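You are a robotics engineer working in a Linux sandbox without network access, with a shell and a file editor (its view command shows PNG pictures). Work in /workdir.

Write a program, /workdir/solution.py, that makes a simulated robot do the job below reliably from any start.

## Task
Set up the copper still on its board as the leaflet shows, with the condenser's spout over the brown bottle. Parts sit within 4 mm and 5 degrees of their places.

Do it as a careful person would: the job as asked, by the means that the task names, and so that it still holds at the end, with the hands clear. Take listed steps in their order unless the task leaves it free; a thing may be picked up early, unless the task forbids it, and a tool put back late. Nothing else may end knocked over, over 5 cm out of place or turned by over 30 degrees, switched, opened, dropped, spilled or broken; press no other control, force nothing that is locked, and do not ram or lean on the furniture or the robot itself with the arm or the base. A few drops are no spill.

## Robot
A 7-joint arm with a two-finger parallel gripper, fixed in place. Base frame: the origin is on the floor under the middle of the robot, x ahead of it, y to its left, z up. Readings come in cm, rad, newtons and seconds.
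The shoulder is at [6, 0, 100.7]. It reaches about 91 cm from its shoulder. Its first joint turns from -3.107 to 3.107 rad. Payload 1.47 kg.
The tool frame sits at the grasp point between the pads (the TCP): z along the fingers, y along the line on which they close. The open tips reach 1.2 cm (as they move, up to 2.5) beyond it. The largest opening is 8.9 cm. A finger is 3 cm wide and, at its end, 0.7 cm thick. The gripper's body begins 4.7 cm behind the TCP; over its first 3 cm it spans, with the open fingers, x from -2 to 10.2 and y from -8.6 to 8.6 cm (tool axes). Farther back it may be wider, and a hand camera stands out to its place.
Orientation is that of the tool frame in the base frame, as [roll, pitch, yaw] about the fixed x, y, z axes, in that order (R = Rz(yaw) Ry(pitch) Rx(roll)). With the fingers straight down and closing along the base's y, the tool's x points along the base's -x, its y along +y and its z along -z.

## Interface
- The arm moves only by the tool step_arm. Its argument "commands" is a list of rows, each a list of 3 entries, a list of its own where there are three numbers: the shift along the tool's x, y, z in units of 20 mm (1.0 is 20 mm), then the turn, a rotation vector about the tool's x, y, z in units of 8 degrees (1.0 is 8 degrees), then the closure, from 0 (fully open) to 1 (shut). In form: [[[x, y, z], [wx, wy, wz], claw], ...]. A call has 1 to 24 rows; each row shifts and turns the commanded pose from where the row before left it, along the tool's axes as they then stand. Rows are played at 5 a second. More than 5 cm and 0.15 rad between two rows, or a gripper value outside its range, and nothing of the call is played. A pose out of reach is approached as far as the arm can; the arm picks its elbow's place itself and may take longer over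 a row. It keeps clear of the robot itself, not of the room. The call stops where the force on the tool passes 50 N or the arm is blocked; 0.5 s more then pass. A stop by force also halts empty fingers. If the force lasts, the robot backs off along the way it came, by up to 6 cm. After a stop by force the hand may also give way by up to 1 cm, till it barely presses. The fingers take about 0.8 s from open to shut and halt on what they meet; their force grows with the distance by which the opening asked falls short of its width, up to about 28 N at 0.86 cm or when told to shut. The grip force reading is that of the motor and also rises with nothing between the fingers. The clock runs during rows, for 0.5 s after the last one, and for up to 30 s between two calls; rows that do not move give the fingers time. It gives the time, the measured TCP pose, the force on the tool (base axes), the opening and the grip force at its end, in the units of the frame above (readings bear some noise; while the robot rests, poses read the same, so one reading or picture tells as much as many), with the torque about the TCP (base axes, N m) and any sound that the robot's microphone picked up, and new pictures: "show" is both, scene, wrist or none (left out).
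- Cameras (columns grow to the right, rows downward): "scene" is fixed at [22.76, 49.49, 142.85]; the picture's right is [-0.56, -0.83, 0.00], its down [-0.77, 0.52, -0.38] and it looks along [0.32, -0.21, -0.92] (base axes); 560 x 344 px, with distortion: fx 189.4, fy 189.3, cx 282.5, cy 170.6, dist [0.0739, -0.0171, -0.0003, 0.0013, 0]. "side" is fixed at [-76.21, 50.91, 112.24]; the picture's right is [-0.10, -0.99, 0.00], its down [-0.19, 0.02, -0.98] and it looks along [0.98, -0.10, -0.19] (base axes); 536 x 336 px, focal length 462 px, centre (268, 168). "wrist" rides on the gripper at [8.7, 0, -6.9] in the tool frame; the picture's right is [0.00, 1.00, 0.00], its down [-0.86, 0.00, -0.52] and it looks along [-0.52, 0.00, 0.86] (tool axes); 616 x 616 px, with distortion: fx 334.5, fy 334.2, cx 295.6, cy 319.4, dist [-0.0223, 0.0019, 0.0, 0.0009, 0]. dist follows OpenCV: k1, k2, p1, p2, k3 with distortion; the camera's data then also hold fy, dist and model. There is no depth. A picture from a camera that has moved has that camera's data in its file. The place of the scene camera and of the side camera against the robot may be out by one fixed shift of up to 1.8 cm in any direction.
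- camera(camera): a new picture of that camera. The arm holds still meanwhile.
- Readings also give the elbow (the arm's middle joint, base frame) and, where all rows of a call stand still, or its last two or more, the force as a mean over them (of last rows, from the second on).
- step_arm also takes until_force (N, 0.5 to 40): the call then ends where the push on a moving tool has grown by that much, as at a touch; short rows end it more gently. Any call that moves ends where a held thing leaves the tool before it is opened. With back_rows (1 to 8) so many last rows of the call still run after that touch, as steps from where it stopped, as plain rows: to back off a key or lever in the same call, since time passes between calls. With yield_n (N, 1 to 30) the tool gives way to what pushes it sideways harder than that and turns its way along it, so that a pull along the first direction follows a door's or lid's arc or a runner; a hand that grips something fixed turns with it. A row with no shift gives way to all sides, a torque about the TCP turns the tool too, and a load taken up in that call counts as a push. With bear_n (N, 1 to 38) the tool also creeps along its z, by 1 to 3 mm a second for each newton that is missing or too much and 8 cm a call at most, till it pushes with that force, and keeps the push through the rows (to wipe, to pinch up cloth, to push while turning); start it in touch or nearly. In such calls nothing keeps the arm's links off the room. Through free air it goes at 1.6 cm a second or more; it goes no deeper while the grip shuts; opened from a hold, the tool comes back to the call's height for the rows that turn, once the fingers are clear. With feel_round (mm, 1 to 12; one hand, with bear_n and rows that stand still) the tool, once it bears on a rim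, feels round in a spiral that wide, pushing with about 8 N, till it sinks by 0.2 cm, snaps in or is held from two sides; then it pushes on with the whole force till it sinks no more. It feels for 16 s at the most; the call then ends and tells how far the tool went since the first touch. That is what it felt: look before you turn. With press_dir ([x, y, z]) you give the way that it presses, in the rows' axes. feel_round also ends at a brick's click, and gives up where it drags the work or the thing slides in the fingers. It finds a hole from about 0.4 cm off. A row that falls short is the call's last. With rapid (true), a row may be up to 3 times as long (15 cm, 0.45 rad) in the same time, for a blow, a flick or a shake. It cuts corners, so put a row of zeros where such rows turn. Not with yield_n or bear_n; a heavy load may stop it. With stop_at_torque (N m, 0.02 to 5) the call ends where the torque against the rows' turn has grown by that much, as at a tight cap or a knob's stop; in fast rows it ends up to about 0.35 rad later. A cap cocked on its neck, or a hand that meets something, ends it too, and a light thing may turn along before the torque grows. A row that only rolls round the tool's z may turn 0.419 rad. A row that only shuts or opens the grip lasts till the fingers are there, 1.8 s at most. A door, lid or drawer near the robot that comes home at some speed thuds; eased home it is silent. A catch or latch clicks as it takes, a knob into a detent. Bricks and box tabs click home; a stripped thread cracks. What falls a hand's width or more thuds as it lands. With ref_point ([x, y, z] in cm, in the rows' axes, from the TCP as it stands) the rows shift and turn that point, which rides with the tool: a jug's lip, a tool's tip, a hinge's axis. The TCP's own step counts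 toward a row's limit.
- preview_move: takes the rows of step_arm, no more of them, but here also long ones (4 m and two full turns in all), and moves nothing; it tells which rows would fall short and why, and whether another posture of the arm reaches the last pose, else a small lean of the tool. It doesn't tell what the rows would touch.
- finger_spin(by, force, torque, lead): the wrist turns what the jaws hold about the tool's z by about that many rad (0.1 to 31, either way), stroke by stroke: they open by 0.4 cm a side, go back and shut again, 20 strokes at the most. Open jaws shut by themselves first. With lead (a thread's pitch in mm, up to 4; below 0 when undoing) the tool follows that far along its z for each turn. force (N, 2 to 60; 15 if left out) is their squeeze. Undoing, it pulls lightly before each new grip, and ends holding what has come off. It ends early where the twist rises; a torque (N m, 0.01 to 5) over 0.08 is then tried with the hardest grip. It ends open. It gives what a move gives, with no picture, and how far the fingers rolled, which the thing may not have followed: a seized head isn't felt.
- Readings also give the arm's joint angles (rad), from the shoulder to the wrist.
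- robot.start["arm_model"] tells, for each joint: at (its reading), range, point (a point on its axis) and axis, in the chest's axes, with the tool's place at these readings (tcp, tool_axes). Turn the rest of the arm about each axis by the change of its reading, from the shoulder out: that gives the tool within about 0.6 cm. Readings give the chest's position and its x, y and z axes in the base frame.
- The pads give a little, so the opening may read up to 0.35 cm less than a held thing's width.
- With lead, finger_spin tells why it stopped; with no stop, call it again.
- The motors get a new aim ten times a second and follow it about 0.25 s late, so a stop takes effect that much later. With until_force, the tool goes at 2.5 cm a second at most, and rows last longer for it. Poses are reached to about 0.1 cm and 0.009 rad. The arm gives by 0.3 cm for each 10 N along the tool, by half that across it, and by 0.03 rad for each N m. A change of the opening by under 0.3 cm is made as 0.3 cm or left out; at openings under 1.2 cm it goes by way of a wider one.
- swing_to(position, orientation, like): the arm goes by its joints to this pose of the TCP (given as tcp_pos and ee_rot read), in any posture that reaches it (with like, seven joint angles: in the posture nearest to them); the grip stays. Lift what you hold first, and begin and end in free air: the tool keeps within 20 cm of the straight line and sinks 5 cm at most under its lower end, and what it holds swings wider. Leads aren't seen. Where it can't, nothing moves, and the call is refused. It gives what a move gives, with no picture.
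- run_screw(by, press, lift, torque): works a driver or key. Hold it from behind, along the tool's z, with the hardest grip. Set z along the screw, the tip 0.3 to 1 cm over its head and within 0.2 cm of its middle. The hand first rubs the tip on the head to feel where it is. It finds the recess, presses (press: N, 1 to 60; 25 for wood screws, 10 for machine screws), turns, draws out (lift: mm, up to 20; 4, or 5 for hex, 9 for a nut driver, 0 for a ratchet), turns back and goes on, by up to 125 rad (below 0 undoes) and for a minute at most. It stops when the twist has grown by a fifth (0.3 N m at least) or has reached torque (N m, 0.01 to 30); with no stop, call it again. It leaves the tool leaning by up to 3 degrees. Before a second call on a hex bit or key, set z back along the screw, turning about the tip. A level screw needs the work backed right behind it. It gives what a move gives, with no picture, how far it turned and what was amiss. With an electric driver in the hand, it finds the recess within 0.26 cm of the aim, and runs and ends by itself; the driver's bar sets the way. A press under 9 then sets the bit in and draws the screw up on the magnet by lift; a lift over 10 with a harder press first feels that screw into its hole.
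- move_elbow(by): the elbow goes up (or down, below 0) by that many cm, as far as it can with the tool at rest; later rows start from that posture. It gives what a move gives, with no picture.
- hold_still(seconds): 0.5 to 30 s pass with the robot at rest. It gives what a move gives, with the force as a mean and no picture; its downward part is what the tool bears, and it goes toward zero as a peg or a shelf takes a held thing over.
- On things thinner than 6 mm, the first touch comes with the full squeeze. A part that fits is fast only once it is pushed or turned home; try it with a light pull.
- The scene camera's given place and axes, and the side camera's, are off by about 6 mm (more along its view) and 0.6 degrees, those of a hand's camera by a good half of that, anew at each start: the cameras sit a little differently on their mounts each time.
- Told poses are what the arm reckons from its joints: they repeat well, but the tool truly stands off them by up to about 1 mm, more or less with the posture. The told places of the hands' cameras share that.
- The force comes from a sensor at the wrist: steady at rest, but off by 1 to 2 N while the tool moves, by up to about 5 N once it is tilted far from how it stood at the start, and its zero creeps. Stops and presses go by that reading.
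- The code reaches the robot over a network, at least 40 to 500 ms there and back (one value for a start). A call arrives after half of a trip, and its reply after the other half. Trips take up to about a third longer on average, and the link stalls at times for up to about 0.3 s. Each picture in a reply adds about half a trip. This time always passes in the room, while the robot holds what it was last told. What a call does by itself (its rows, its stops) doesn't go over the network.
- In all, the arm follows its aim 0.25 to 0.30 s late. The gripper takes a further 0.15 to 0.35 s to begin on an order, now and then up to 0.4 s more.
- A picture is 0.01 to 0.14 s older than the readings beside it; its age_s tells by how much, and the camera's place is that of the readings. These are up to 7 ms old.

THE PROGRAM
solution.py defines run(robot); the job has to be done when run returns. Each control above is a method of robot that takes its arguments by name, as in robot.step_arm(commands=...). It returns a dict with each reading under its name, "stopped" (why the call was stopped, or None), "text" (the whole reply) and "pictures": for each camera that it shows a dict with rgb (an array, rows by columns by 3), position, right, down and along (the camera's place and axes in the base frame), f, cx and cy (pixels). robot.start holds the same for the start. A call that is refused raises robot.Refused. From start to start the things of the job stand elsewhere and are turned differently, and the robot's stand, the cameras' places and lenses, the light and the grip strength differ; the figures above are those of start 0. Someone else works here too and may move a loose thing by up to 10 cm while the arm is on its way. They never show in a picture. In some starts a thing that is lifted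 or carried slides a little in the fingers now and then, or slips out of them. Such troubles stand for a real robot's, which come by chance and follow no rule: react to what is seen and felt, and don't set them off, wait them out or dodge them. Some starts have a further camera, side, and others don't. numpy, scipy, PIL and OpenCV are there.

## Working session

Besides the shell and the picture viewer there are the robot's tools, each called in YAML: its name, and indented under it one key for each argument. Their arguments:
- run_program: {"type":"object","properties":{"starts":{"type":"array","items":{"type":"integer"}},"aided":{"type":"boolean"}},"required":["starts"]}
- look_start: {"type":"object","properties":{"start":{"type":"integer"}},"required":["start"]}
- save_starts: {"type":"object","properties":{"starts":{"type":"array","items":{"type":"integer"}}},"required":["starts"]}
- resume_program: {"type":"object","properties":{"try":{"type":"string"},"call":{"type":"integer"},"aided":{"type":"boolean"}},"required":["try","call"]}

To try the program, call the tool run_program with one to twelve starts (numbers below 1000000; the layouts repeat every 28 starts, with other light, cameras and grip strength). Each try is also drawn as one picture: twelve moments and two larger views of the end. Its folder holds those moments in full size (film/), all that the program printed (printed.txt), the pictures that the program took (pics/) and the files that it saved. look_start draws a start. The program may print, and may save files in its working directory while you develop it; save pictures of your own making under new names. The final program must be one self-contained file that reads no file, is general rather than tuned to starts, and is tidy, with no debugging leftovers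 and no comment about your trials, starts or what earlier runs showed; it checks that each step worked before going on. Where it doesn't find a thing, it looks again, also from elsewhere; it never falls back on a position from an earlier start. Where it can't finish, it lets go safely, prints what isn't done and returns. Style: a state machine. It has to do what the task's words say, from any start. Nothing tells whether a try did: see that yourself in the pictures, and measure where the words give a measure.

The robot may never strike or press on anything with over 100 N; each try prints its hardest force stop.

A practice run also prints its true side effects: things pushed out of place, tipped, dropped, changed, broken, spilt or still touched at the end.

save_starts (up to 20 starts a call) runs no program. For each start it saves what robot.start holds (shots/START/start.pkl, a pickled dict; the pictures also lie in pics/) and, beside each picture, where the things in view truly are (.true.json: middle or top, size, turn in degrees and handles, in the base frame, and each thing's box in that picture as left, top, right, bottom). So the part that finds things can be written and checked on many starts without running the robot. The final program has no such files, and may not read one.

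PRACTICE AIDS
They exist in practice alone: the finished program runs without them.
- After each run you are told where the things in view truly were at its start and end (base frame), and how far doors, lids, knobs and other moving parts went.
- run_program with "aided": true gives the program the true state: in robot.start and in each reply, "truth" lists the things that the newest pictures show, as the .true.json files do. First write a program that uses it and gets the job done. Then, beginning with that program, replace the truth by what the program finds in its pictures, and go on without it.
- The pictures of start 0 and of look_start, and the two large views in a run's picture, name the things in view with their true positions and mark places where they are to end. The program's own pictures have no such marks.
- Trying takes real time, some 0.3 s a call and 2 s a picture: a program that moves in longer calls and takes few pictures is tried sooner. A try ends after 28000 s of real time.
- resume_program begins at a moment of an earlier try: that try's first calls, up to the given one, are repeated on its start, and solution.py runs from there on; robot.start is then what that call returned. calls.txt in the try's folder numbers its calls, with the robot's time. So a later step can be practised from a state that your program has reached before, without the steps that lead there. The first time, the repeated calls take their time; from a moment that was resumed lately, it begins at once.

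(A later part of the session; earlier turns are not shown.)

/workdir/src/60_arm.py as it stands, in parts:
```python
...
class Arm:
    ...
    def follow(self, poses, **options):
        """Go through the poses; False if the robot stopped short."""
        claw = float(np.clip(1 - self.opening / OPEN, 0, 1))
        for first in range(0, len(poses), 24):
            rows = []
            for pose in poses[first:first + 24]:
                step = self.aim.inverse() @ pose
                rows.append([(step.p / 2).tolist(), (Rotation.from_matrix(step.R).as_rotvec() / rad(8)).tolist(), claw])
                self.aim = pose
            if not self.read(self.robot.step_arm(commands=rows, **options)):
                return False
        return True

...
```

run_program:
  starts: [6,8,10,11,15,16,17,18]
  aided: true

```text
start 6: the program ran to its end; ended at 546 s after 295 calls; force stops 0; side effects: none; picture: runs/024_start6/film.png
truly, at the start (base frame, cm): spirit burner middle [27.2, 49.8, 75.1], turned -113.0 degrees; stove ring middle [26.8, 66.0, 75.8], turned -39.0 degrees; copper pot middle [17.9, 57.5, 76.9], turned -42.0 degrees; herb sieve middle [41.3, 66.0, 74.8], turned -118.0 degrees; herb column middle [32.6, 56.7, 75.6], turned 35.0 degrees; onion head middle [36.1, 75.7, 76.6], turned -34.0 degrees; receiver bottle middle [62.8, 31.9, 76.6], turned 41.0 degrees; condenser cup middle [53.5, 26.7, 76.3], turned 157.0 degrees; cooling coil middle [70.6, 26.2, 77.5], turned 163.0 degrees; swan neck pipe middle [37.4, 37.3, 79.7], turned -45.0 degrees; dial thermometer middle [43.3, 42.4, 74.8], turned 126.0 degrees; mug middle [73.5, -14.2, 95.7], turned -45.0 degrees
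truly, at the end (base frame, cm): spirit burner middle [43.4, 53.3, 76.7], turned -113.0 degrees; stove ring middle [43.5, 53.3, 77.4], turned -39.0 degrees; copper pot middle [43.5, 53.4, 83.3], turned -41.0 degrees; herb sieve middle [43.5, 53.2, 86.8], turned -129.0 degrees; herb column middle [43.6, 53.4, 88.8], turned 5.0 degrees; onion head middle [43.6, 53.3, 94.0], turned -74.0 degrees; receiver bottle middle [56.1, 40.4, 78.2], turned 21.0 degrees; condenser cup middle [53.1, 43.6, 86.0], turned -45.0 degrees; cooling coil middle [51.6, 45.0, 87.6], turned -167.0 degrees; swan neck pipe middle [47.7, 49.1, 96.4], turned -46.0 degrees; dial thermometer middle [44.8, 52.2, 102.1], turned 125.0 degrees
truly, parts that move: kettle lid turns from 0 (shut) to 82 (open) degrees: -0 at the start, -0 to -0 on the way, -0 at the end; kettle switch turns from 0 (shut) to 14 (open) degrees: 0 at the start, 0 to 0 on the way, 0 at the end
The still is set up.

start 8: the program ran to its end; ended at 718 s after 399 calls; force stops 0; side effects: none; picture: runs/024_start8/film.png
truly, at the start (base frame, cm): spirit burner middle [27.4, 30.6, 75.1], turned 105.0 degrees; stove ring middle [23.2, 51.2, 75.8], turned -38.0 degrees; copper pot middle [11.9, 42.4, 76.9], turned -11.0 degrees; herb sieve middle [22.0, 36.0, 74.8], turned -53.0 degrees; herb column middle [43.5, 50.5, 75.6], turned -26.0 degrees; onion head middle [31.9, 58.2, 76.6], turned -146.0 degrees; receiver bottle middle [53.4, 11.8, 76.6], turned -60.0 degrees; condenser cup middle [56.1, 0.6, 76.3], turned -130.0 degrees; cooling coil middle [37.9, 23.5, 77.5], turned -62.0 degrees; swan neck pipe middle [33.8, 19.6, 79.7], turned -45.0 degrees; dial thermometer middle [50.1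, 16.5, 74.8], turned -123.0 degrees; mug middle [70.0, -31.8, 95.7], turned -45.0 degrees
truly, at the end (base frame, cm): spirit burner middle [39.8, 35.5, 76.7], turned 179.0 degrees; stove ring middle [39.8, 35.6, 77.4], turned -39.0 degrees; copper pot middle [39.8, 35.5, 83.3], turned -21.0 degrees; herb sieve middle [39.8, 35.4, 86.8], turned -43.0 degrees; herb column middle [39.7, 35.5, 88.8], turned 24.0 degrees; onion head middle [39.7, 35.6, 94.0], turned 155.0 degrees; receiver bottle middle [52.6, 22.7, 78.2], turned -69.0 degrees; condenser cup middle [49.3, 25.9, 86.0], turned -49.0 degrees; cooling coil middle [48.0, 27.6, 87.6], turned -62.0 degrees; swan neck pipe middle [43.9, 31.6, 96.4], turned -44.0 degrees; dial thermometer middle [40.8, 34.5, 102.1], turned -126.0 degrees; still leaflet middle [62.7, 31.2, 87.5], turned -48.0 degrees
truly, parts that move: kettle lid turns from 0 (shut) to 82 (open) degrees: -0 at the start, -0 to -0 on the way, -0 at the end; kettle switch turns from 0 (shut) to 14 (open) degrees: 0 at the start, 0 to 0 on the way, 0 at the end
The still is set up.

start 10: the program ran to its end; ended at 574 s after 296 calls; force stops 0; side effects: none; picture: runs/024_start10/film.png
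truly, at the start (base frame, cm): spirit burner middle [19.8, 41.4, 75.1], turned 49.0 degrees; stove ring middle [9.5, 66.4, 75.8], turned -47.0 degrees; copper pot middle [5.8, 50.8, 76.9], turned -26.0 degrees; herb sieve middle [23.8, 62.4, 74.8], turned -162.0 degrees; herb column middle [26.7, 71.9, 75.6], turned 130.0 degrees; onion head middle [17.2, 75.0, 76.6], turned -44.0 degrees; receiver bottle middle [30.8, 33.0, 76.6], turned -44.0 degrees; condenser cup middle [37.7, 13.1, 76.3], turned 166.0 degrees; cooling coil middle [46.1, 23.2, 77.5], turned -106.0 degrees; swan neck pipe middle [19.7, 33.8, 79.7], turned -45.0 degrees; dial thermometer middle [41.5, 31.8, 74.8], turned -71.0 degrees; still leaflet middle [48.1, 46.4, 87.5], turned -45.0 degrees
truly, at the end (base frame, cm): spirit burner middle [25.7, 49.7, 76.7], turned 79.0 degrees; stove ring middle [25.8, 49.7, 77.4], turned -47.0 degrees; copper pot middle [25.7, 49.8, 83.3], turned -22.0 degrees; herb sieve middle [25.6, 49.8, 86.8], turned -162.0 degrees; herb column middle [25.7, 49.8, 88.8], turned 50.0 degrees; onion head middle [25.7, 49.8, 94.0], turned -95.0 degrees; receiver bottle middle [38.6, 36.8, 78.2], turned -14.0 degrees; condenser cup middle [35.3, 40.1, 86.0], turned -46.0 degrees; cooling coil middle [33.9, 41.7, 87.6], turned -106.0 degrees; swan neck pipe middle [29.9, 45.8, 96.4], turned -45.0 degrees; dial thermometer middle [26.9, 48.8, 102.1], turned -78.0 degrees; still leaflet middle [48.1, 46.4, 87.5], turned -45.0 degrees
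truly, parts that move: kettle lid turns from 0 (shut) to 82 (open) degrees: -0 at the start, -0 to -0 on the way, -0 at the end; kettle switch turns from 0 (shut) to 14 (open) degrees: 0 at the start, 0 to 0 on the way, 0 at the end
The still is set up.

start 11: the program ran to its end; ended at 678 s after 337 calls; force stops 0; side effects: none; picture: runs/024_start11/film.png
truly, at the start (base frame, cm): spirit burner middle [16.6, 41.4, 75.1], turned -78.0 degrees; stove ring middle [18.4, 63.8, 75.8], turned -44.0 degrees; copper pot middle [9.3, 52.2, 76.9], turned -154.0 degrees; herb sieve middle [31.4, 37.2, 74.8], turned 62.0 degrees; herb column middle [34.7, 61.5, 75.6], turned 20.0 degrees; onion head middle [29.5, 71.1, 76.6], turned -125.0 degrees; receiver bottle middle [53.3, 28.0, 76.6], turned 161.0 degrees; condenser cup middle [40.6, 27.9, 76.3], turned -64.0 degrees; cooling coil middle [51.1, 19.7, 77.5], turned -89.0 degrees; swan neck pipe middle [26.8, 33.8, 79.7], turned -45.0 degrees; dial thermometer middle [40.2, 17.2, 74.8], turned 143.0 degrees; still leaflet middle [57.0, 45.7, 87.5], turned -45.0 degrees
truly, at the end (base frame, cm): spirit burner middle [32.7, 49.6, 76.7], turned -66.0 degrees; stove ring middle [32.8, 49.8, 77.4], turned -44.0 degrees; copper pot middle [32.7, 49.8, 83.3], turned -154.0 degrees; herb sieve middle [32.7, 49.7, 86.8], turned 59.0 degrees; herb column middle [32.6, 49.8, 88.8], turned 21.0 degrees; onion head middle [32.7, 49.8, 94.0], turned -145.0 degrees; receiver bottle middle [45.6, 36.9, 78.2], turned 111.0 degrees; condenser cup middle [42.4, 40.2, 86.0], turned -46.0 degrees; cooling coil middle [40.9, 41.7, 87.6], turned -89.0 degrees; swan neck pipe middle [36.8, 45.8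, 96.4], turned -45.0 degrees; dial thermometer middle [33.9, 48.8, 102.1], turned 140.0 degrees
truly, parts that move: kettle lid turns from 0 (shut) to 82 (open) degrees: -0 at the start, -0 to -0 on the way, -0 at the end; kettle switch turns from 0 (shut) to 14 (open) degrees: 0 at the start, 0 to 0 on the way, 0 at the end
The still is set up.

start 15: the program ran to its end; ended at 558 s after 306 calls; force stops 0; side effects: none; picture: runs/024_start15/film.png
truly, at the start (base frame, cm): spirit burner middle [39.6, 4.1, 75.1], turned 85.0 degrees; stove ring middle [47.3, 27.5, 75.8], turned -90.0 degrees; copper pot middle [34.4, 28.6, 76.9], turned -142.0 degrees; herb sieve middle [45.5, 18.5, 74.8], turned 94.0 degrees; herb column middle [56.5, 15.9, 75.6], turned 37.0 degrees; onion head middle [59.8, 31.7, 76.6], turned 175.0 degrees; receiver bottle middle [49.1, -33.5, 76.6], turned -58.0 degrees; condenser cup middle [38.8, -20.5, 76.3], turned 12.0 degrees; cooling coil middle [34.8, -30.1, 77.5], turned -27.0 degrees; swan neck pipe middle [32.8, -0.1, 79.7], turned -90.0 degrees; dial thermometer middle [39.3, 15.3, 74.8], turned -126.0 degrees
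truly, at the end (base frame, cm): spirit burner middle [48.4, 7.0, 76.7], turned 114.0 degrees; stove ring middle [48.4, 7.0, 77.4], turned -90.0 degrees; copper pot middle [48.4, 7.1, 83.3], turned -141.0 degrees; herb sieve middle [48.4, 7.0, 86.8], turned 134.0 degrees; herb column middle [48.3, 7.1, 88.8], turned 36.0 degrees; onion head middle [48.3, 7.1, 94.0], turned 115.0 degrees; receiver bottle middle [48.3, -11.1, 78.2], turned 162.0 degrees; condenser cup middle [48.4, -6.5, 86.0], turned -90.0 degrees; cooling coil middle [48.4, -4.4, 87.6], turned -27.0 degrees; swan neck pipe middle [48.4, 1.4, 96.4], turned -90.0 degrees; dial thermometer middle [48.3, 5.7, 102.1], turned -126.0 degrees; still leaflet middle [62.7, -13.0, 87.5], turned -90.0 degrees
truly, parts that move: kettle lid turns from 0 (shut) to 82 (open) degrees: -0 at the start, -0 to -0 on the way, -0 at the end; kettle switch turns from 0 (shut) to 14 (open) degrees: 0 at the start, 0 to 0 on the way, 0 at the end; top sink unit drawer slides from 0 (shut) to 475 (open) mm: 0 at the start, 0 to 0 on the way, 0 at the end
The still is set up.

start 16: the program ran to its end; ended at 610 s after 321 calls; force stops 0; side effects: none; picture: runs/024_start16/film.png
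truly, at the start (base frame, cm): spirit burner middle [20.9, 43.8, 75.1], turned -55.0 degrees; stove ring middle [23.6, 61.2, 75.8], turned -134.0 degrees; copper pot middle [31.6, 51.2, 76.9], turned 124.0 degrees; herb sieve middle [38.7, 38.1, 74.8], turned 158.0 degrees; herb column middle [45.1, 63.4, 75.6], turned 124.0 degrees; onion head middle [34.7, 68.0, 76.6], turned 72.0 degrees; receiver bottle middle [71.6, 19.6, 76.6], turned 164.0 degrees; condenser cup middle [60.9, 16.6, 76.3], turned 35.0 degrees; cooling coil middle [50.0, 24.2, 77.5], turned 29.0 degrees; swan neck pipe middle [37.4, 30.2, 79.7], turned -45.0 degrees; dial thermometer middle [46.5, 32.8, 74.8], turned 98.0 degrees; still leaflet middle [67.6, 42.2, 87.5], turned -45.0 degrees
truly, at the end (base frame, cm): spirit burner middle [43.4, 46.2, 76.7], turned -52.0 degrees; stove ring middle [43.4, 46.3, 77.4], turned -132.0 degrees; copper pot middle [43.4, 46.4, 83.3], turned 123.0 degrees; herb sieve middle [43.4, 46.3, 86.8], turned 158.0 degrees; herb column middle [43.3, 46.2, 88.8], turned 124.0 degrees; onion head middle [43.3, 46.3, 94.0], turned 22.0 degrees; receiver bottle middle [56.1, 33.3, 78.2], turned 23.0 degrees; condenser cup middle [52.9, 36.6, 86.0], turned -45.0 degrees; cooling coil middle [51.5, 38.2, 87.6], turned 29.0 degrees; swan neck pipe middle [47.4, 42.2, 96.4], turned -44.0 degrees; dial thermometer middle [44.4, 45.1, 102.1], turned 145.0 degrees
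truly, parts that move: kettle lid turns from 0 (shut) to 82 (open) degrees: -0 at the start, -0 to -0 on the way, -0 at the end; kettle switch turns from 0 (shut) to 14 (open) degrees: 0 at the start, 0 to 0 on the way, 0 at the end; top sink unit drawer slides from 0 (shut) to 475 (open) mm: 0 at the start, 0 to 0 on the way, 0 at the end
The still is set up.

start 17: the program ran to its end; ended at 579 s after 302 calls; force stops 0; side effects: none; picture: runs/024_start17/film.png
truly, at the start (base frame, cm): spirit burner middle [28.2, 48.2, 75.1], turned 48.0 degrees; stove ring middle [18.3, 67.7, 75.8], turned 39.0 degrees; copper pot middle [11.6, 57.7, 76.9], turned -51.0 degrees; herb sieve middle [21.6, 52.4, 74.8], turned 101.0 degrees; herb column middle [33.5, 65.8, 75.6], turned -42.0 degrees; onion head middle [26.6, 78.3, 76.6], turned -162.0 degrees; receiver bottle middle [49.8, 33.3, 76.6], turned 57.0 degrees; condenser cup middle [53.4, 20.1, 76.3], turned 138.0 degrees; cooling coil middle [60.3, 28.2, 77.5], turned -68.0 degrees; swan neck pipe middle [30.3, 37.3, 79.7], turned -45.0 degrees; dial thermometer middle [43.4, 36.8, 74.8], turned 153.0 degrees; still leaflet middle [60.6, 49.2, 87.5], turned -45.0 degrees
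truly, at the end (base frame, cm): spirit burner middle [36.3, 53.2, 76.7], turned 88.0 degrees; stove ring middle [36.3, 53.3, 77.4], turned 39.0 degrees; copper pot middle [36.3, 53.2, 83.3], turned -51.0 degrees; herb sieve middle [36.2, 53.2, 86.8], turned 101.0 degrees; herb column middle [36.2, 53.2, 88.8], turned -42.0 degrees; onion head middle [36.2, 53.1, 94.0], turned 168.0 degrees; receiver bottle middle [49.2, 40.3, 78.2], turned 87.0 degrees; condenser cup middle [45.8, 43.6, 86.0], turned -46.0 degrees; cooling coil middle [44.5, 45.1, 87.6], turned -57.0 degrees; swan neck pipe middle [40.4, 49.1, 96.4], turned -44.0 degrees; dial thermometer middle [37.4, 52.1, 102.1], turned 155.0 degrees
truly, parts that move: kettle lid turns from 0 (shut) to 82 (open) degrees: -0 at the start, -0 to -0 on the way, -0 at the end; kettle switch turns from 0 (shut) to 14 (open) degrees: 0 at the start, 0 to 0 on the way, 0 at the end
The still is set up.

start 18: the program ran to its end; ended at 921 s after 495 calls; force stops 0; side effects: none; picture: runs/024_start18/film.png
truly, at the start (base frame, cm): spirit burner middle [47.1, 22.8, 75.1], turned -67.0 degrees; stove ring middle [63.0, 32.8, 75.8], turned -95.0 degrees; copper pot middle [48.3, 36.3, 76.9], turned 38.0 degrees; herb sieve middle [54.8, 8.7, 74.8], turned 116.0 degrees; herb column middle [76.2, 29.5, 75.6], turned -110.0 degrees; onion head middle [73.2, 38.6, 76.6], turned -94.0 degrees; receiver bottle middle [59.9, -21.9, 76.6], turned 39.0 degrees; condenser cup middle [50.4, -13.5, 76.3], turned -122.0 degrees; cooling coil middle [60.8, -13.0, 77.5], turned 40.0 degrees; swan neck pipe middle [47.8, 9.9, 79.7], turned -90.0 degrees; dial thermometer middle [54.4, -3.4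, 74.8], turned 21.0 degrees
truly, at the end (base frame, cm): spirit burner middle [63.3, 17.0, 76.7], turned -67.0 degrees; stove ring middle [63.2, 17.0, 77.4], turned -95.0 degrees; copper pot middle [63.2, 17.0, 83.3], turned 39.0 degrees; herb sieve middle [63.3, 17.0, 86.8], turned 126.0 degrees; herb column middle [63.2, 17.0, 88.8], turned -120.0 degrees; onion head middle [63.2, 17.0, 94.0], turned -114.0 degrees; receiver bottle middle [63.3, -1.1, 78.2], turned 59.0 degrees; condenser cup middle [63.1, 3.4, 86.0], turned -99.0 degrees; cooling coil middle [63.5, 5.6, 87.6], turned 170.0 degrees; swan neck pipe middle [63.3, 11.2, 96.4], turned -88.0 degrees; dial thermometer middle [63.2, 15.5, 102.1], turned 21.0 degrees
truly, parts that move: kettle lid turns from 0 (shut) to 82 (open) degrees: -0 at the start, -0 to -0 on the way, -0 at the end; kettle switch turns from 0 (shut) to 14 (open) degrees: 0 at the start, 0 to 0 on the way, 0 at the end; top sink unit drawer slides from 0 (shut) to 475 (open) mm: 0 at the start, 0 to 0 on the way, 0 at the end
The still is set up.
```

```bash
cd /workdir; python tools/brief.py 024 40
```

```text
== 024_start6 calls 295 t 546 swings 11 The still is set up.
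23  identify>choose missing [] fallen [('thermometer', 6)]
279 thermometer align>seat refit [-0.31  0.01  0.06] thermometer lean 0 err [-0.01 -0.17 -0.28] tilt 2 yaw -95
== 024_start8 calls 399 t 718 swings 20 The still is set up.
#34 off [-1.76 -0.44 -0.82] F [-0.3  0.1  0.1] w 3.81 foot 7.53 | the held thing left the tool
43 burner identify>choose missing [] fallen [('burner', 132)]
43 burner choose>approach burner PARK>132 h1 t40 hand [19. -7. -7.]
#63 until 4.0 off [ 0.03 -0.06  1.08] F [ 0.  -0.1  0.2] w 4.8 foot 3.21 | touch
66 burner choose>approach burner PARK>90 h1 t80 hand [-23.  32.  -1.]
#85 until 4.0 off [-0.    0.02  1.02] F [0.1 0.2 0.4] w 4.89 foot 2.43 | touch
88 burner choose>approach burner PARK>0 h0 t60 hand [-73. -31.  -0.]
#105 off [ 1.6   2.84 -4.35] F [-0.5  0.2  0.1] w 3.72 foot 7.21 | the held thing left the tool
105 burner put_down>dropped 
238 column approach>choose column lean 0 err [-0.04  0.   -0.08] tilt 0 yaw 71 at [13.19 15.32  0.  ]
== 024_start10 calls 296 t 574 swings 16 The still is set up.
== 024_start11 calls 337 t 678 swings 20 The still is set up.
30 burner approach>look_again  missing ['burner']
144 sieve reach>look_again  missing ['sieve']
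== 024_start15 calls 306 t 558 swings 22 The still is set up.
65 bottle align>seat refit [-0.1  -0.04 -0.07] bottle lean 0 err [-0.    0.13  0.03] tilt 0 yaw 58
== 024_start16 calls 321 t 610 swings 10 The still is set up.
#102 off [-0.13 -0.01 -0.04] F [-0.5  0.3 -0.1] w 4.61 foot 10.43 | the held thing left the tool
== 024_start17 calls 302 t 579 swings 12 The still is set up.
== 024_start18 calls 495 t 921 swings 17 The still is set up.
   bottle touches 1.95 2.04 1.61
123 sieve approach>look_again sieve lean 0 err [-0.12 -0.09 -0.06] tilt 0 yaw -116 at [-8.47 -1.01  0.  ] missing ['coil']
139 sieve identify>choose missing [] fallen [('coil', 91)]
139 coil choose>approach coil PARK>90 h0 t-90 hand [-95.   1.   9.]
#157 until 4.0 off [-0.    0.07  0.86] F [ 0.1  0.  -0.1] w 1.96 foot 2.20 | touch
189 column approach>choose column lean 0 err [-0.07  0.05 -0.06] tilt 0 yaw 110 at [13.06 19.87  0.  ]
272 coil choose>approach coil PARK>0 h0 t-38 hand [-52.  53.   0.]
#290 until 4.0 off [0.09 0.08 1.03] F [ 0.  -0.9  0.2] w 1.96 foot 0.02 | touch
#319 off [-0.02 -0.11 -0.39] F [ 0.1 -0.2 -0.7] w 1.96 foot 11.46 |
#321 off [ 0.04 -0.19 -0.32] F [ 0.3 -0.9 -1.1] w 1.96 foot 16.48 |
#323 off [-0.01 -0.14 -0.34] F [ 1.   0.  -0.6] w 1.96 foot 14.36 |
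#324 until 20 off [-0.04 -0.22 -0.33] F [ 0.7 -0.2 -0.8] w 1.96 foot 14.97 |
#327 off [ 0.03 -0.11 -0.39] F [ 0.2 -0.3 -0.9] w 1.96 foot 14.40 |
#329 off [ 0.05 -0.18 -0.32] F [ 0.4 -0.6 -0.9] w 1.96 foot 16.48 |
#331 off [ 0.04 -0.13 -0.34] F [-0.1  0.1 -1.4] w 1.96 foot 14.37 |
#333 until 20 off [ 0.02 -0.17 -0.39] F [ 0.4 -0.2 -1.2] w 1.96 foot 14.92 |
#334 off [ 0.02 -0.13 -0.37] F [ 0.4 -0.4 -0.8] w 1.96 foot 16.43 |
#336 off [ 0.05 -0.22 -0.39] F [ 0.2 -0.2 -1.3] w 1.96 foot 14.32 |
#337 until 20 off [ 0.03 -0.21 -0.34] F [ 0.  -0.1 -1. ] w 1.96 foot 14.97 |
#338 off [ 0.02 -0.22 -0.35] F [ 0.1 -0.9 -0.6] w 1.96 foot 16.45 |
#340 off [ 0.09 -0.2  -0.46] F [ 0.6 -0.1 -1.2] w 1.96 foot 14.21 |
#341 until 20 off [ 0.06 -0.19 -0.39] F [ 0.7 -0.4 -0.6] w 1.96 foot 14.88 |
#342 off [ 0.01 -0.14 -0.38] F [ 0.3 -0.7 -1.1] w 1.96 foot 16.42 |
#344 off [ 0.06 -0.21 -0.42] F [ 0.2 -0.4 -0.5] w 1.96 foot 14.25 |
#345 until 20 off [ 0.05 -0.19 -0.41] F [ 0.2 -0.7 -1. ] w 1.96 foot 14.86 |
#346 off [ 0.09 -0.22 -0.39] F [ 0.5 -0.4 -0.6] w 1.96 foot 16.41 |
#348 off [ 0.06 -0.17 -0.51] F [ 0.   0.4 -0.8] w 1.96 foot 14.18 |
#350 until 20 off [ 0.03 -0.13 -0.46] F [ 0.1 -0.3 -0.8] w 1.96 foot 14.83 |
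#351 off [ 0.08 -0.21 -0.43] F [ 0.4 -0.2 -1.4] w 1.96 foot 17.87 |
   coil touches 11.93 11.85 14.70 14.79 14.71 14.71 14.67 14.67 14.69
351 coil seat>carry off [ 0.08 -0.21  7.77]
#352 off [ 0.06 -0.19 -0.48] F [ 0.3 -0.7 -1.2] w 1.96 foot 17.82 |
#354 off [ 0.03 -0.15 -0.41] F [ 0.3 -0.5 -1.1] w 1.96 foot 17.89 |
#356 off [ 0.09 -0.19 -0.41] F [ 0.  -0.6 -0.9] w 1.96 foot 17.89 |
#357 off [ 0.11 -0.2  -0.47] F [ 0.  -0.3 -1. ] w 1.96 foot 17.03 |
#359 off [ 0.08 -0.17 -0.47] F [ 0.   0.2 -0.8] w 1.96 foot 14.14 |
#361 until 20 off [ 0.07 -0.17 -0.47] F [ 0.1 -0.3 -0.9] w 1.96 foot 14.74 |
#362 off [ 0.16 -0.2  -0.44] F [-0.1 -0.7 -1.1] w 1.96 foot 16.36 |
#364 off [ 0.12 -0.19 -0.46] F [-0.1 -0.3 -0.7] w 1.96 foot 14.21 |
#365 until 20 off [ 0.06 -0.12 -0.43] F [-0.1 -0.1 -0.6] w 1.96 foot 14.84 |
```

```bash
cd /workdir; grep -n -i -E "cup|coil" runs/024_start18/log.txt | cut -c1-210 | tail -50; echo; grep -n -i -E "cup|coil" runs/024_start8/log.txt | cut -c1-210 | tail -30
```

```text
57: 123   223s approach  cpu  0.5 -> look_again sieve lean 0 err [-0.12 -0.09 -0.06] tilt 0 yaw -116 at [-8.47 -1.01  0.  ] missing ['coil']
61: 139   262s identify  cpu 14.7 -> choose missing [] fallen [('coil', 91)]
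62: 139   262s choose    cpu 25.1 -> approach coil PARK>90 h0 t-90 hand [-95.   1.   9.]
64: 146   305s approach  cpu  2.4 -> reach coil lean 92 err [-0.45 -4.33  3.48] tilt 90 yaw -54 at [  3.52 -24.28   2.54]
65: 149   311s reach     cpu  0.3 -> grasp coil lean 92 err [-0.5  -4.35  3.56] tilt 90 yaw -90 at [  3.47 -24.3    2.62]
71: 160   332s check     cpu  0.1 -> choose coil lean 91 err [ 2.6  -3.52  3.24] tilt 90 yaw -174 at [-11.58  20.28   2.4 ]
115: 242   467s choose    cpu  0.3 -> approach cup h0 t10 hand [ 8. 10. -0.]
117: 247   475s approach  cpu  0.9 -> reach cup lean 0 err [-0.03 -0.   -0.06] tilt 0 yaw 1 at [-11.77 -21.36   0.  ]
118: 250   480s reach     cpu  0.3 -> grasp cup lean 0 err [-0.04 -0.01 -0.06] tilt 0 yaw 1 at [-11.77 -21.37   0.  ]
122: 258   491s align     cpu  0.5 -> seat cup lean 0 err [-0.03  0.07  0.  ] tilt 0 yaw 1 | stand lean 0 
127: 272   518s check     cpu  2.9 -> choose cup lean 0 err [-0.08 -0.05 -0.06] tilt 0 yaw 0 at [ 0.09 -4.14  9.7 ]
129: 272   518s choose    cpu  8.5 -> approach coil PARK>0 h0 t-38 hand [-52.  53.   0.]
131: 279   543s approach  cpu  2.2 -> reach coil lean 90 err [ 2.69 -3.69  3.23] tilt 90 yaw -179 at [-11.48  20.11   2.39]
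132: 282   548s reach     cpu  0.3 -> grasp coil lean 90 err [ 2.57 -3.81  3.17] tilt 90 yaw 176 at [-11.5   20.09   2.33]
138: 293   568s check     cpu  0.2 -> choose coil lean 0 err [-0.43  0.01 -0.06] tilt 0 yaw 21 at [-14.5   21.52   0.  ]
139: 293   568s choose    cpu  0.4 -> approach coil h0 t10 hand [20. 10.  0.]
140: 297   575s approach  cpu  0.9 -> reach coil lean 0 err [-0.12 -0.07 -0.06] tilt 0 yaw 21 at [-14.19  21.44   0.  ]
141: 300   581s reach     cpu  0.3 -> grasp coil lean 0 err [-0.11 -0.08 -0.06] tilt 0 yaw 21 at [-14.17  21.43   0.  ]
145: 308   592s align     cpu  0.4 -> seat coil lean 0 err [-0.1  -0.01 -0.02] tilt 1 yaw 21 | cup lean 0 err [-0.07 -0.05 -0.06] tilt 0 yaw 0
180: 355   677s align     cpu  0.6 -> seat coil lean 0 err [-0.1   0.03 -0.07] tilt 0 yaw 21 | cup lean 0 err [-0.09 -0.01 -0.06] tilt 0 yaw -0
232: 417   778s check     cpu  2.6 -> choose coil lean 0 err [-0.09 -0.07 -0.06] tilt 0 yaw 21 at [-14.35  23.94   0.  ]
233: 417   778s choose    cpu  0.5 -> approach coil h0 t10 hand [30. 10.  0.]
235: 422   787s approach  cpu  1.0 -> reach coil lean 0 err [-0.06 -0.08 -0.06] tilt 0 yaw 21 at [-14.32  23.93   0.  ]
236: 425   792s reach     cpu  0.3 -> grasp coil lean 0 err [-0.05 -0.06 -0.06] tilt 0 yaw 21 at [-14.31  23.95   0.  ]
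240: 433   804s align     cpu  0.6 -> seat coil lean 0 err [-0.02  0.08 -0.11] tilt 0 yaw 20 | cup lean 0 err [-0.08 -0.01 -0.06] tilt 0 yaw 4
244: 441   826s check     cpu  0.2 -> choose coil lean 0 err [-0.02 -0.01 -0.06] tilt 0 yaw 21 at [ 0.22 -4.05 10.1 ]
252: 455   848s align     cpu  0.6 -> seat pipe lean 0 err [-0.04  0.01 -0.03] tilt 1 yaw -1 | head lean 0 err [-0.1  -0.1  -0.06] tilt 0 yaw 94  | coil lean 0 err [-0.01  0.04 -0.06] tilt 0 yaw 21

141: 287   520s choose    cpu  0.2 -> approach cup h0 t10 hand [11. 10. -0.]
144: 294   531s approach  cpu  1.0 -> reach cup lean 0 err [ 0.04  0.01 -0.08] tilt 0 yaw -0 at [-11.09 -28.74   0.  ]
145: 297   537s reach     cpu  0.3 -> grasp cup lean 0 err [ 0.03  0.01 -0.08] tilt 0 yaw -0 at [-11.1  -28.73   0.  ]
150: 306   549s align     cpu  0.6 -> seat cup lean 0 err [0.04 0.04 0.06] tilt 1 yaw 4 | stand lean 0 
154: 319   574s check     cpu  2.9 -> choose cup lean 0 err [-0.01 -0.06 -0.08] tilt 0 yaw 3 at [ 0.05 -4.2   9.7 ]
156: 319   574s choose    cpu  0.4 -> approach coil h0 t10 hand [45. 10. -0.]
158: 324   583s approach  cpu  0.7 -> reach coil lean 0 err [-0.03 -0.03 -0.08] tilt 0 yaw 107 at [-9.88  0.16  0.  ]
159: 327   588s reach     cpu  0.2 -> grasp coil lean 0 err [-0.03 -0.02 -0.08] tilt 0 yaw 107 at [-9.87  0.17  0.  ]
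163: 335   598s align     cpu  0.5 -> seat coil lean 0 err [ 0.01 -0.03 -0.11] tilt 0 yaw 107 | cup lean 0 err [-0.03 -0.05 -0.08] tilt 0 yaw 1
167: 343   620s check     cpu  0.2 -> choose coil lean 0 err [ 0.02 -0.06 -0.08] tilt 0 yaw 107 at [ 0.17 -4.14 10.1 ]
176: 358   641s align     cpu  0.6 -> seat pipe lean 0 err [-0.08 -0.04 -0.05] tilt 0 yaw -0 | head lean 0 err [-0.01 -0.06 -0.08] tilt 0 yaw -170  | coil lean 0 err [ 0.02 -0.07 -0.08] tilt 0 yaw 107
```

```bash
cd /workdir; sed -n 139,260p runs/024_start18/log.txt | grep -v "until None" | sed -e 's/step_arm //' -e 's/ | stopped in row.*//' -e 's/mean force.*//' | cut -c1-150 | head -70
```

```text
 293   568s choose    cpu  0.4 -> approach coil h0 t10 hand [20. 10.  0.]
 297   575s approach  cpu  0.9 -> reach coil lean 0 err [-0.12 -0.07 -0.06] tilt 0 yaw 21 at [-14.19  21.44   0.  ]
 300   581s reach     cpu  0.3 -> grasp coil lean 0 err [-0.11 -0.08 -0.06] tilt 0 yaw 21 at [-14.17  21.43   0.  ]
 302   584s grasp     cpu  0.0 -> lift w 1.96
 303   585s lift      cpu  0.0 -> carry 
 308   592s carry     cpu  0.8 -> align 
 308   592s align     cpu  0.4 -> seat coil lean 0 err [-0.1  -0.01 -0.02] tilt 1 yaw 21 | cup lean 0 err [-0.07 -0.05 -0.06] tilt 0 yaw 0
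    #312 until 7.0 off [-0.05 -0.19 -0.32] F [ 0.7 -0.6 -0.4] w 1.96 foot 11.93 | 
    #318 until 7.0 off [-0.02 -0.18 -0.4 ] F [ 0.5 -0.4 -0.8] w 1.96 foot 11.85 | 
    #322 until 7.0 off [-0.03 -0.18 -0.42] F [ 0.6 -0.6 -0.6] w 1.96 foot 14.70 | 
    #324 until 20 off [-0.04 -0.22 -0.33] F [ 0.7 -0.2 -0.8] w 1.96 foot 14.97 | 
    #326 until 7.0 off [ 0.04 -0.21 -0.33] F [ 0.2 -0.6 -1. ] w 1.96 foot 14.79 | 
    #330 until 7.0 off [ 0.03 -0.16 -0.41] F [ 0.2 -0.6 -0.8] w 1.96 foot 14.71 | 
    #333 until 20 off [ 0.02 -0.17 -0.39] F [ 0.4 -0.2 -1.2] w 1.96 foot 14.92 | 
    #335 until 7.0 off [ 0.01 -0.22 -0.41] F [-0.2 -0.2 -0.8] w 1.96 foot 14.71 | 
    #337 until 20 off [ 0.03 -0.21 -0.34] F [ 0.  -0.1 -1. ] w 1.96 foot 14.97 | 
    #339 until 7.0 off [ 0.03 -0.17 -0.45] F [ 0.2 -0.6 -1. ] w 1.96 foot 14.67 | 
    #341 until 20 off [ 0.06 -0.19 -0.39] F [ 0.7 -0.4 -0.6] w 1.96 foot 14.88 | 
    #343 until 7.0 off [ 0.05 -0.17 -0.45] F [ 0.5 -0.5 -1.1] w 1.96 foot 14.67 | 
    #345 until 20 off [ 0.05 -0.19 -0.41] F [ 0.2 -0.7 -1. ] w 1.96 foot 14.86 | 
    #347 until 7.0 off [ 0.05 -0.14 -0.43] F [ 0.1 -0.2 -0.9] w 1.96 foot 14.69 | 
    #350 until 20 off [ 0.03 -0.13 -0.46] F [ 0.1 -0.3 -0.8] w 1.96 foot 14.83 | 
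 351   673s seat      cpu  1.0 -> carry off [ 0.08 -0.21  7.77]
 355   677s carry     cpu  0.5 -> align 
 355   677s align     cpu  0.6 -> seat coil lean 0 err [-0.1   0.03 -0.07] tilt 0 yaw 21 | cup lean 0 err [-0.09 -0.01 -0.06] tilt 0 yaw -0
    #358 until 7.0 off [ 0.1  -0.19 -0.5 ] F [ 0.4 -0.6 -0.9] w 1.96 foot 14.61 | 
    #361 until 20 off [ 0.07 -0.17 -0.47] F [ 0.1 -0.3 -0.9] w 1.96 foot 14.74 | 
    #363 until 7.0 off [ 0.07 -0.15 -0.45] F [ 0.3 -0.7 -0.6] w 1.96 foot 14.67 | 
    #365 until 20 off [ 0.06 -0.12 -0.43] F [-0.1 -0.1 -0.6] w 1.96 foot 14.84 | 
    #367 until 7.0 off [ 0.13 -0.14 -0.53] F [ 0.4 -0.6 -0.7] w 1.96 foot 14.59 | 
    #369 until 20 off [ 0.1  -0.19 -0.49] F [-0.1 -0.3 -0.8] w 1.96 foot 14.70 | 
    #371 until 7.0 off [ 0.14 -0.17 -0.52] F [ 0.1 -0.9 -0.8] w 1.96 foot 14.60 | 
    #373 until 20 off [ 0.14 -0.16 -0.49] F [ 0.1 -0.3 -1.1] w 1.96 foot 14.71 | 
    #375 until 7.0 off [ 0.11 -0.1  -0.51] F [ 0.2 -0.2 -0.5] w 1.96 foot 14.61 | 
    #378 until 20 off [ 0.12 -0.11 -0.56] F [ 0.3  0.2 -1.1] w 1.96 foot 14.65 | 
    #381 until 7.0 off [ 0.12 -0.12 -0.52] F [-0.1 -0.3 -0.5] w 1.96 foot 14.60 | 
    #383 until 20 off [ 0.11 -0.16 -0.54] F [-0.2 -0.4 -0.6] w 1.96 foot 14.66 | 
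    #386 until 7.0 off [ 0.19 -0.15 -0.57] F [ 0.4 -0.8 -1. ] w 1.96 foot 14.55 | 
    #388 until 20 off [ 0.2  -0.16 -0.53] F [ 0.1 -0.5 -0.9] w 1.96 foot 14.62 | 
    #391 until 7.0 off [ 0.2  -0.19 -0.57] F [ 0.3 -0.7 -0.8] w 1.96 foot 14.55 | 
    #393 until 20 off [ 0.16 -0.2  -0.59] F [-0.3 -0.6 -0.7] w 1.96 foot 14.56 | 
    #396 until 7.0 off [ 0.17 -0.15 -0.62] F [ 0.1  0.1 -1. ] w 1.96 foot 14.50 | 
    #399 until 20 off [ 0.16 -0.15 -0.56] F [ 0.   0.1 -0.8] w 1.96 foot 14.54 | 
 401   751s seat      cpu  1.1 -> carry off [ 0.24 -0.15  7.64]
 401   751s carry     cpu  0.0 -> set_aside 
 401   751s set_aside cpu  0.1 -> put_down 
    #407 until 4.0 off [ 0.14 -0.02  1.  ] F [ 0.6 -0.6  0. ] w 1.96 foot 0.00
 407   762s put_down  cpu  0.4 -> release 
 409   766s release   cpu  0.0 -> check 
    #411 swing [0.34 0.19 0.33] -> [0.66 0.18 0.01]
 417   778s check     cpu  2.6 -> choose coil lean 0 err [-0.09 -0.07 -0.06] tilt 0 yaw 21 at [-14.35  23.94   0.  ]
 417   778s choose    cpu  0.5 -> approach coil h0 t10 hand [30. 10.  0.]
    #418 swing [ 0.98  0.29 -0.35] -> [0.65 0.27 0.02]
 422   787s approach  cpu  1.0 -> reach coil lean 0 err [-0.06 -0.08 -0.06] tilt 0 yaw 21 at [-14.32  23.93   0.  ]
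 425   792s reach     cpu  0.3 -> grasp coil lean 0 err [-0.05 -0.06 -0.06] tilt 0 yaw 21 at [-14.31  23.95   0.  ]
 427   795s grasp     cpu  0.0 -> lift w 1.96
 428   796s lift      cpu  0.0 -> carry 
 433   804s carry     cpu  1.0 -> align 
 433   804s align     cpu  0.6 -> seat coil lean 0 err [-0.02  0.08 -0.11] tilt 0 yaw 20 | cup lean 0 err [-0.08 -0.01 -0.06] tilt 0 yaw 4
    #438 until 7.0 off [0.13 0.13 0.59] F [ 0.4 -0.4  0.5] w 1.96 foot 10.09
 438   823s seat      cpu  0.2 -> release off [ 0.13  0.13 -0.01]
 440   826s release   cpu  0.0 -> check 
 441   826s check     cpu  0.2 -> choose coil lean 0 err [-0.02 -0.01 -0.06] tilt 0 yaw 21 at [ 0.22 -4.05 10.1 ]
 441   826s choose    cpu  0.0 -> choose 
 441   826s choose    cpu  0.4 -> approach pipe h0 t10 hand [ 0. 10. -0.]
 445   832s approach  cpu  0.7 -> reach pipe lean 0 err [-0.08  0.01 -0.06] tilt 0 yaw -0 at [-15.4    6.12   0.8 ]
 448   838s reach     cpu  0.3 -> grasp pipe lean 0 err [-0.07  0.   -0.06] tilt 0 yaw -0 at [-15.4    6.12   0.8 ]
 450   841s grasp     cpu  0.0 -> lift w 1.56
 451   843s lift      cpu  0.0 -> carry 
 455   848s carry     cpu  0.6 -> align 
```

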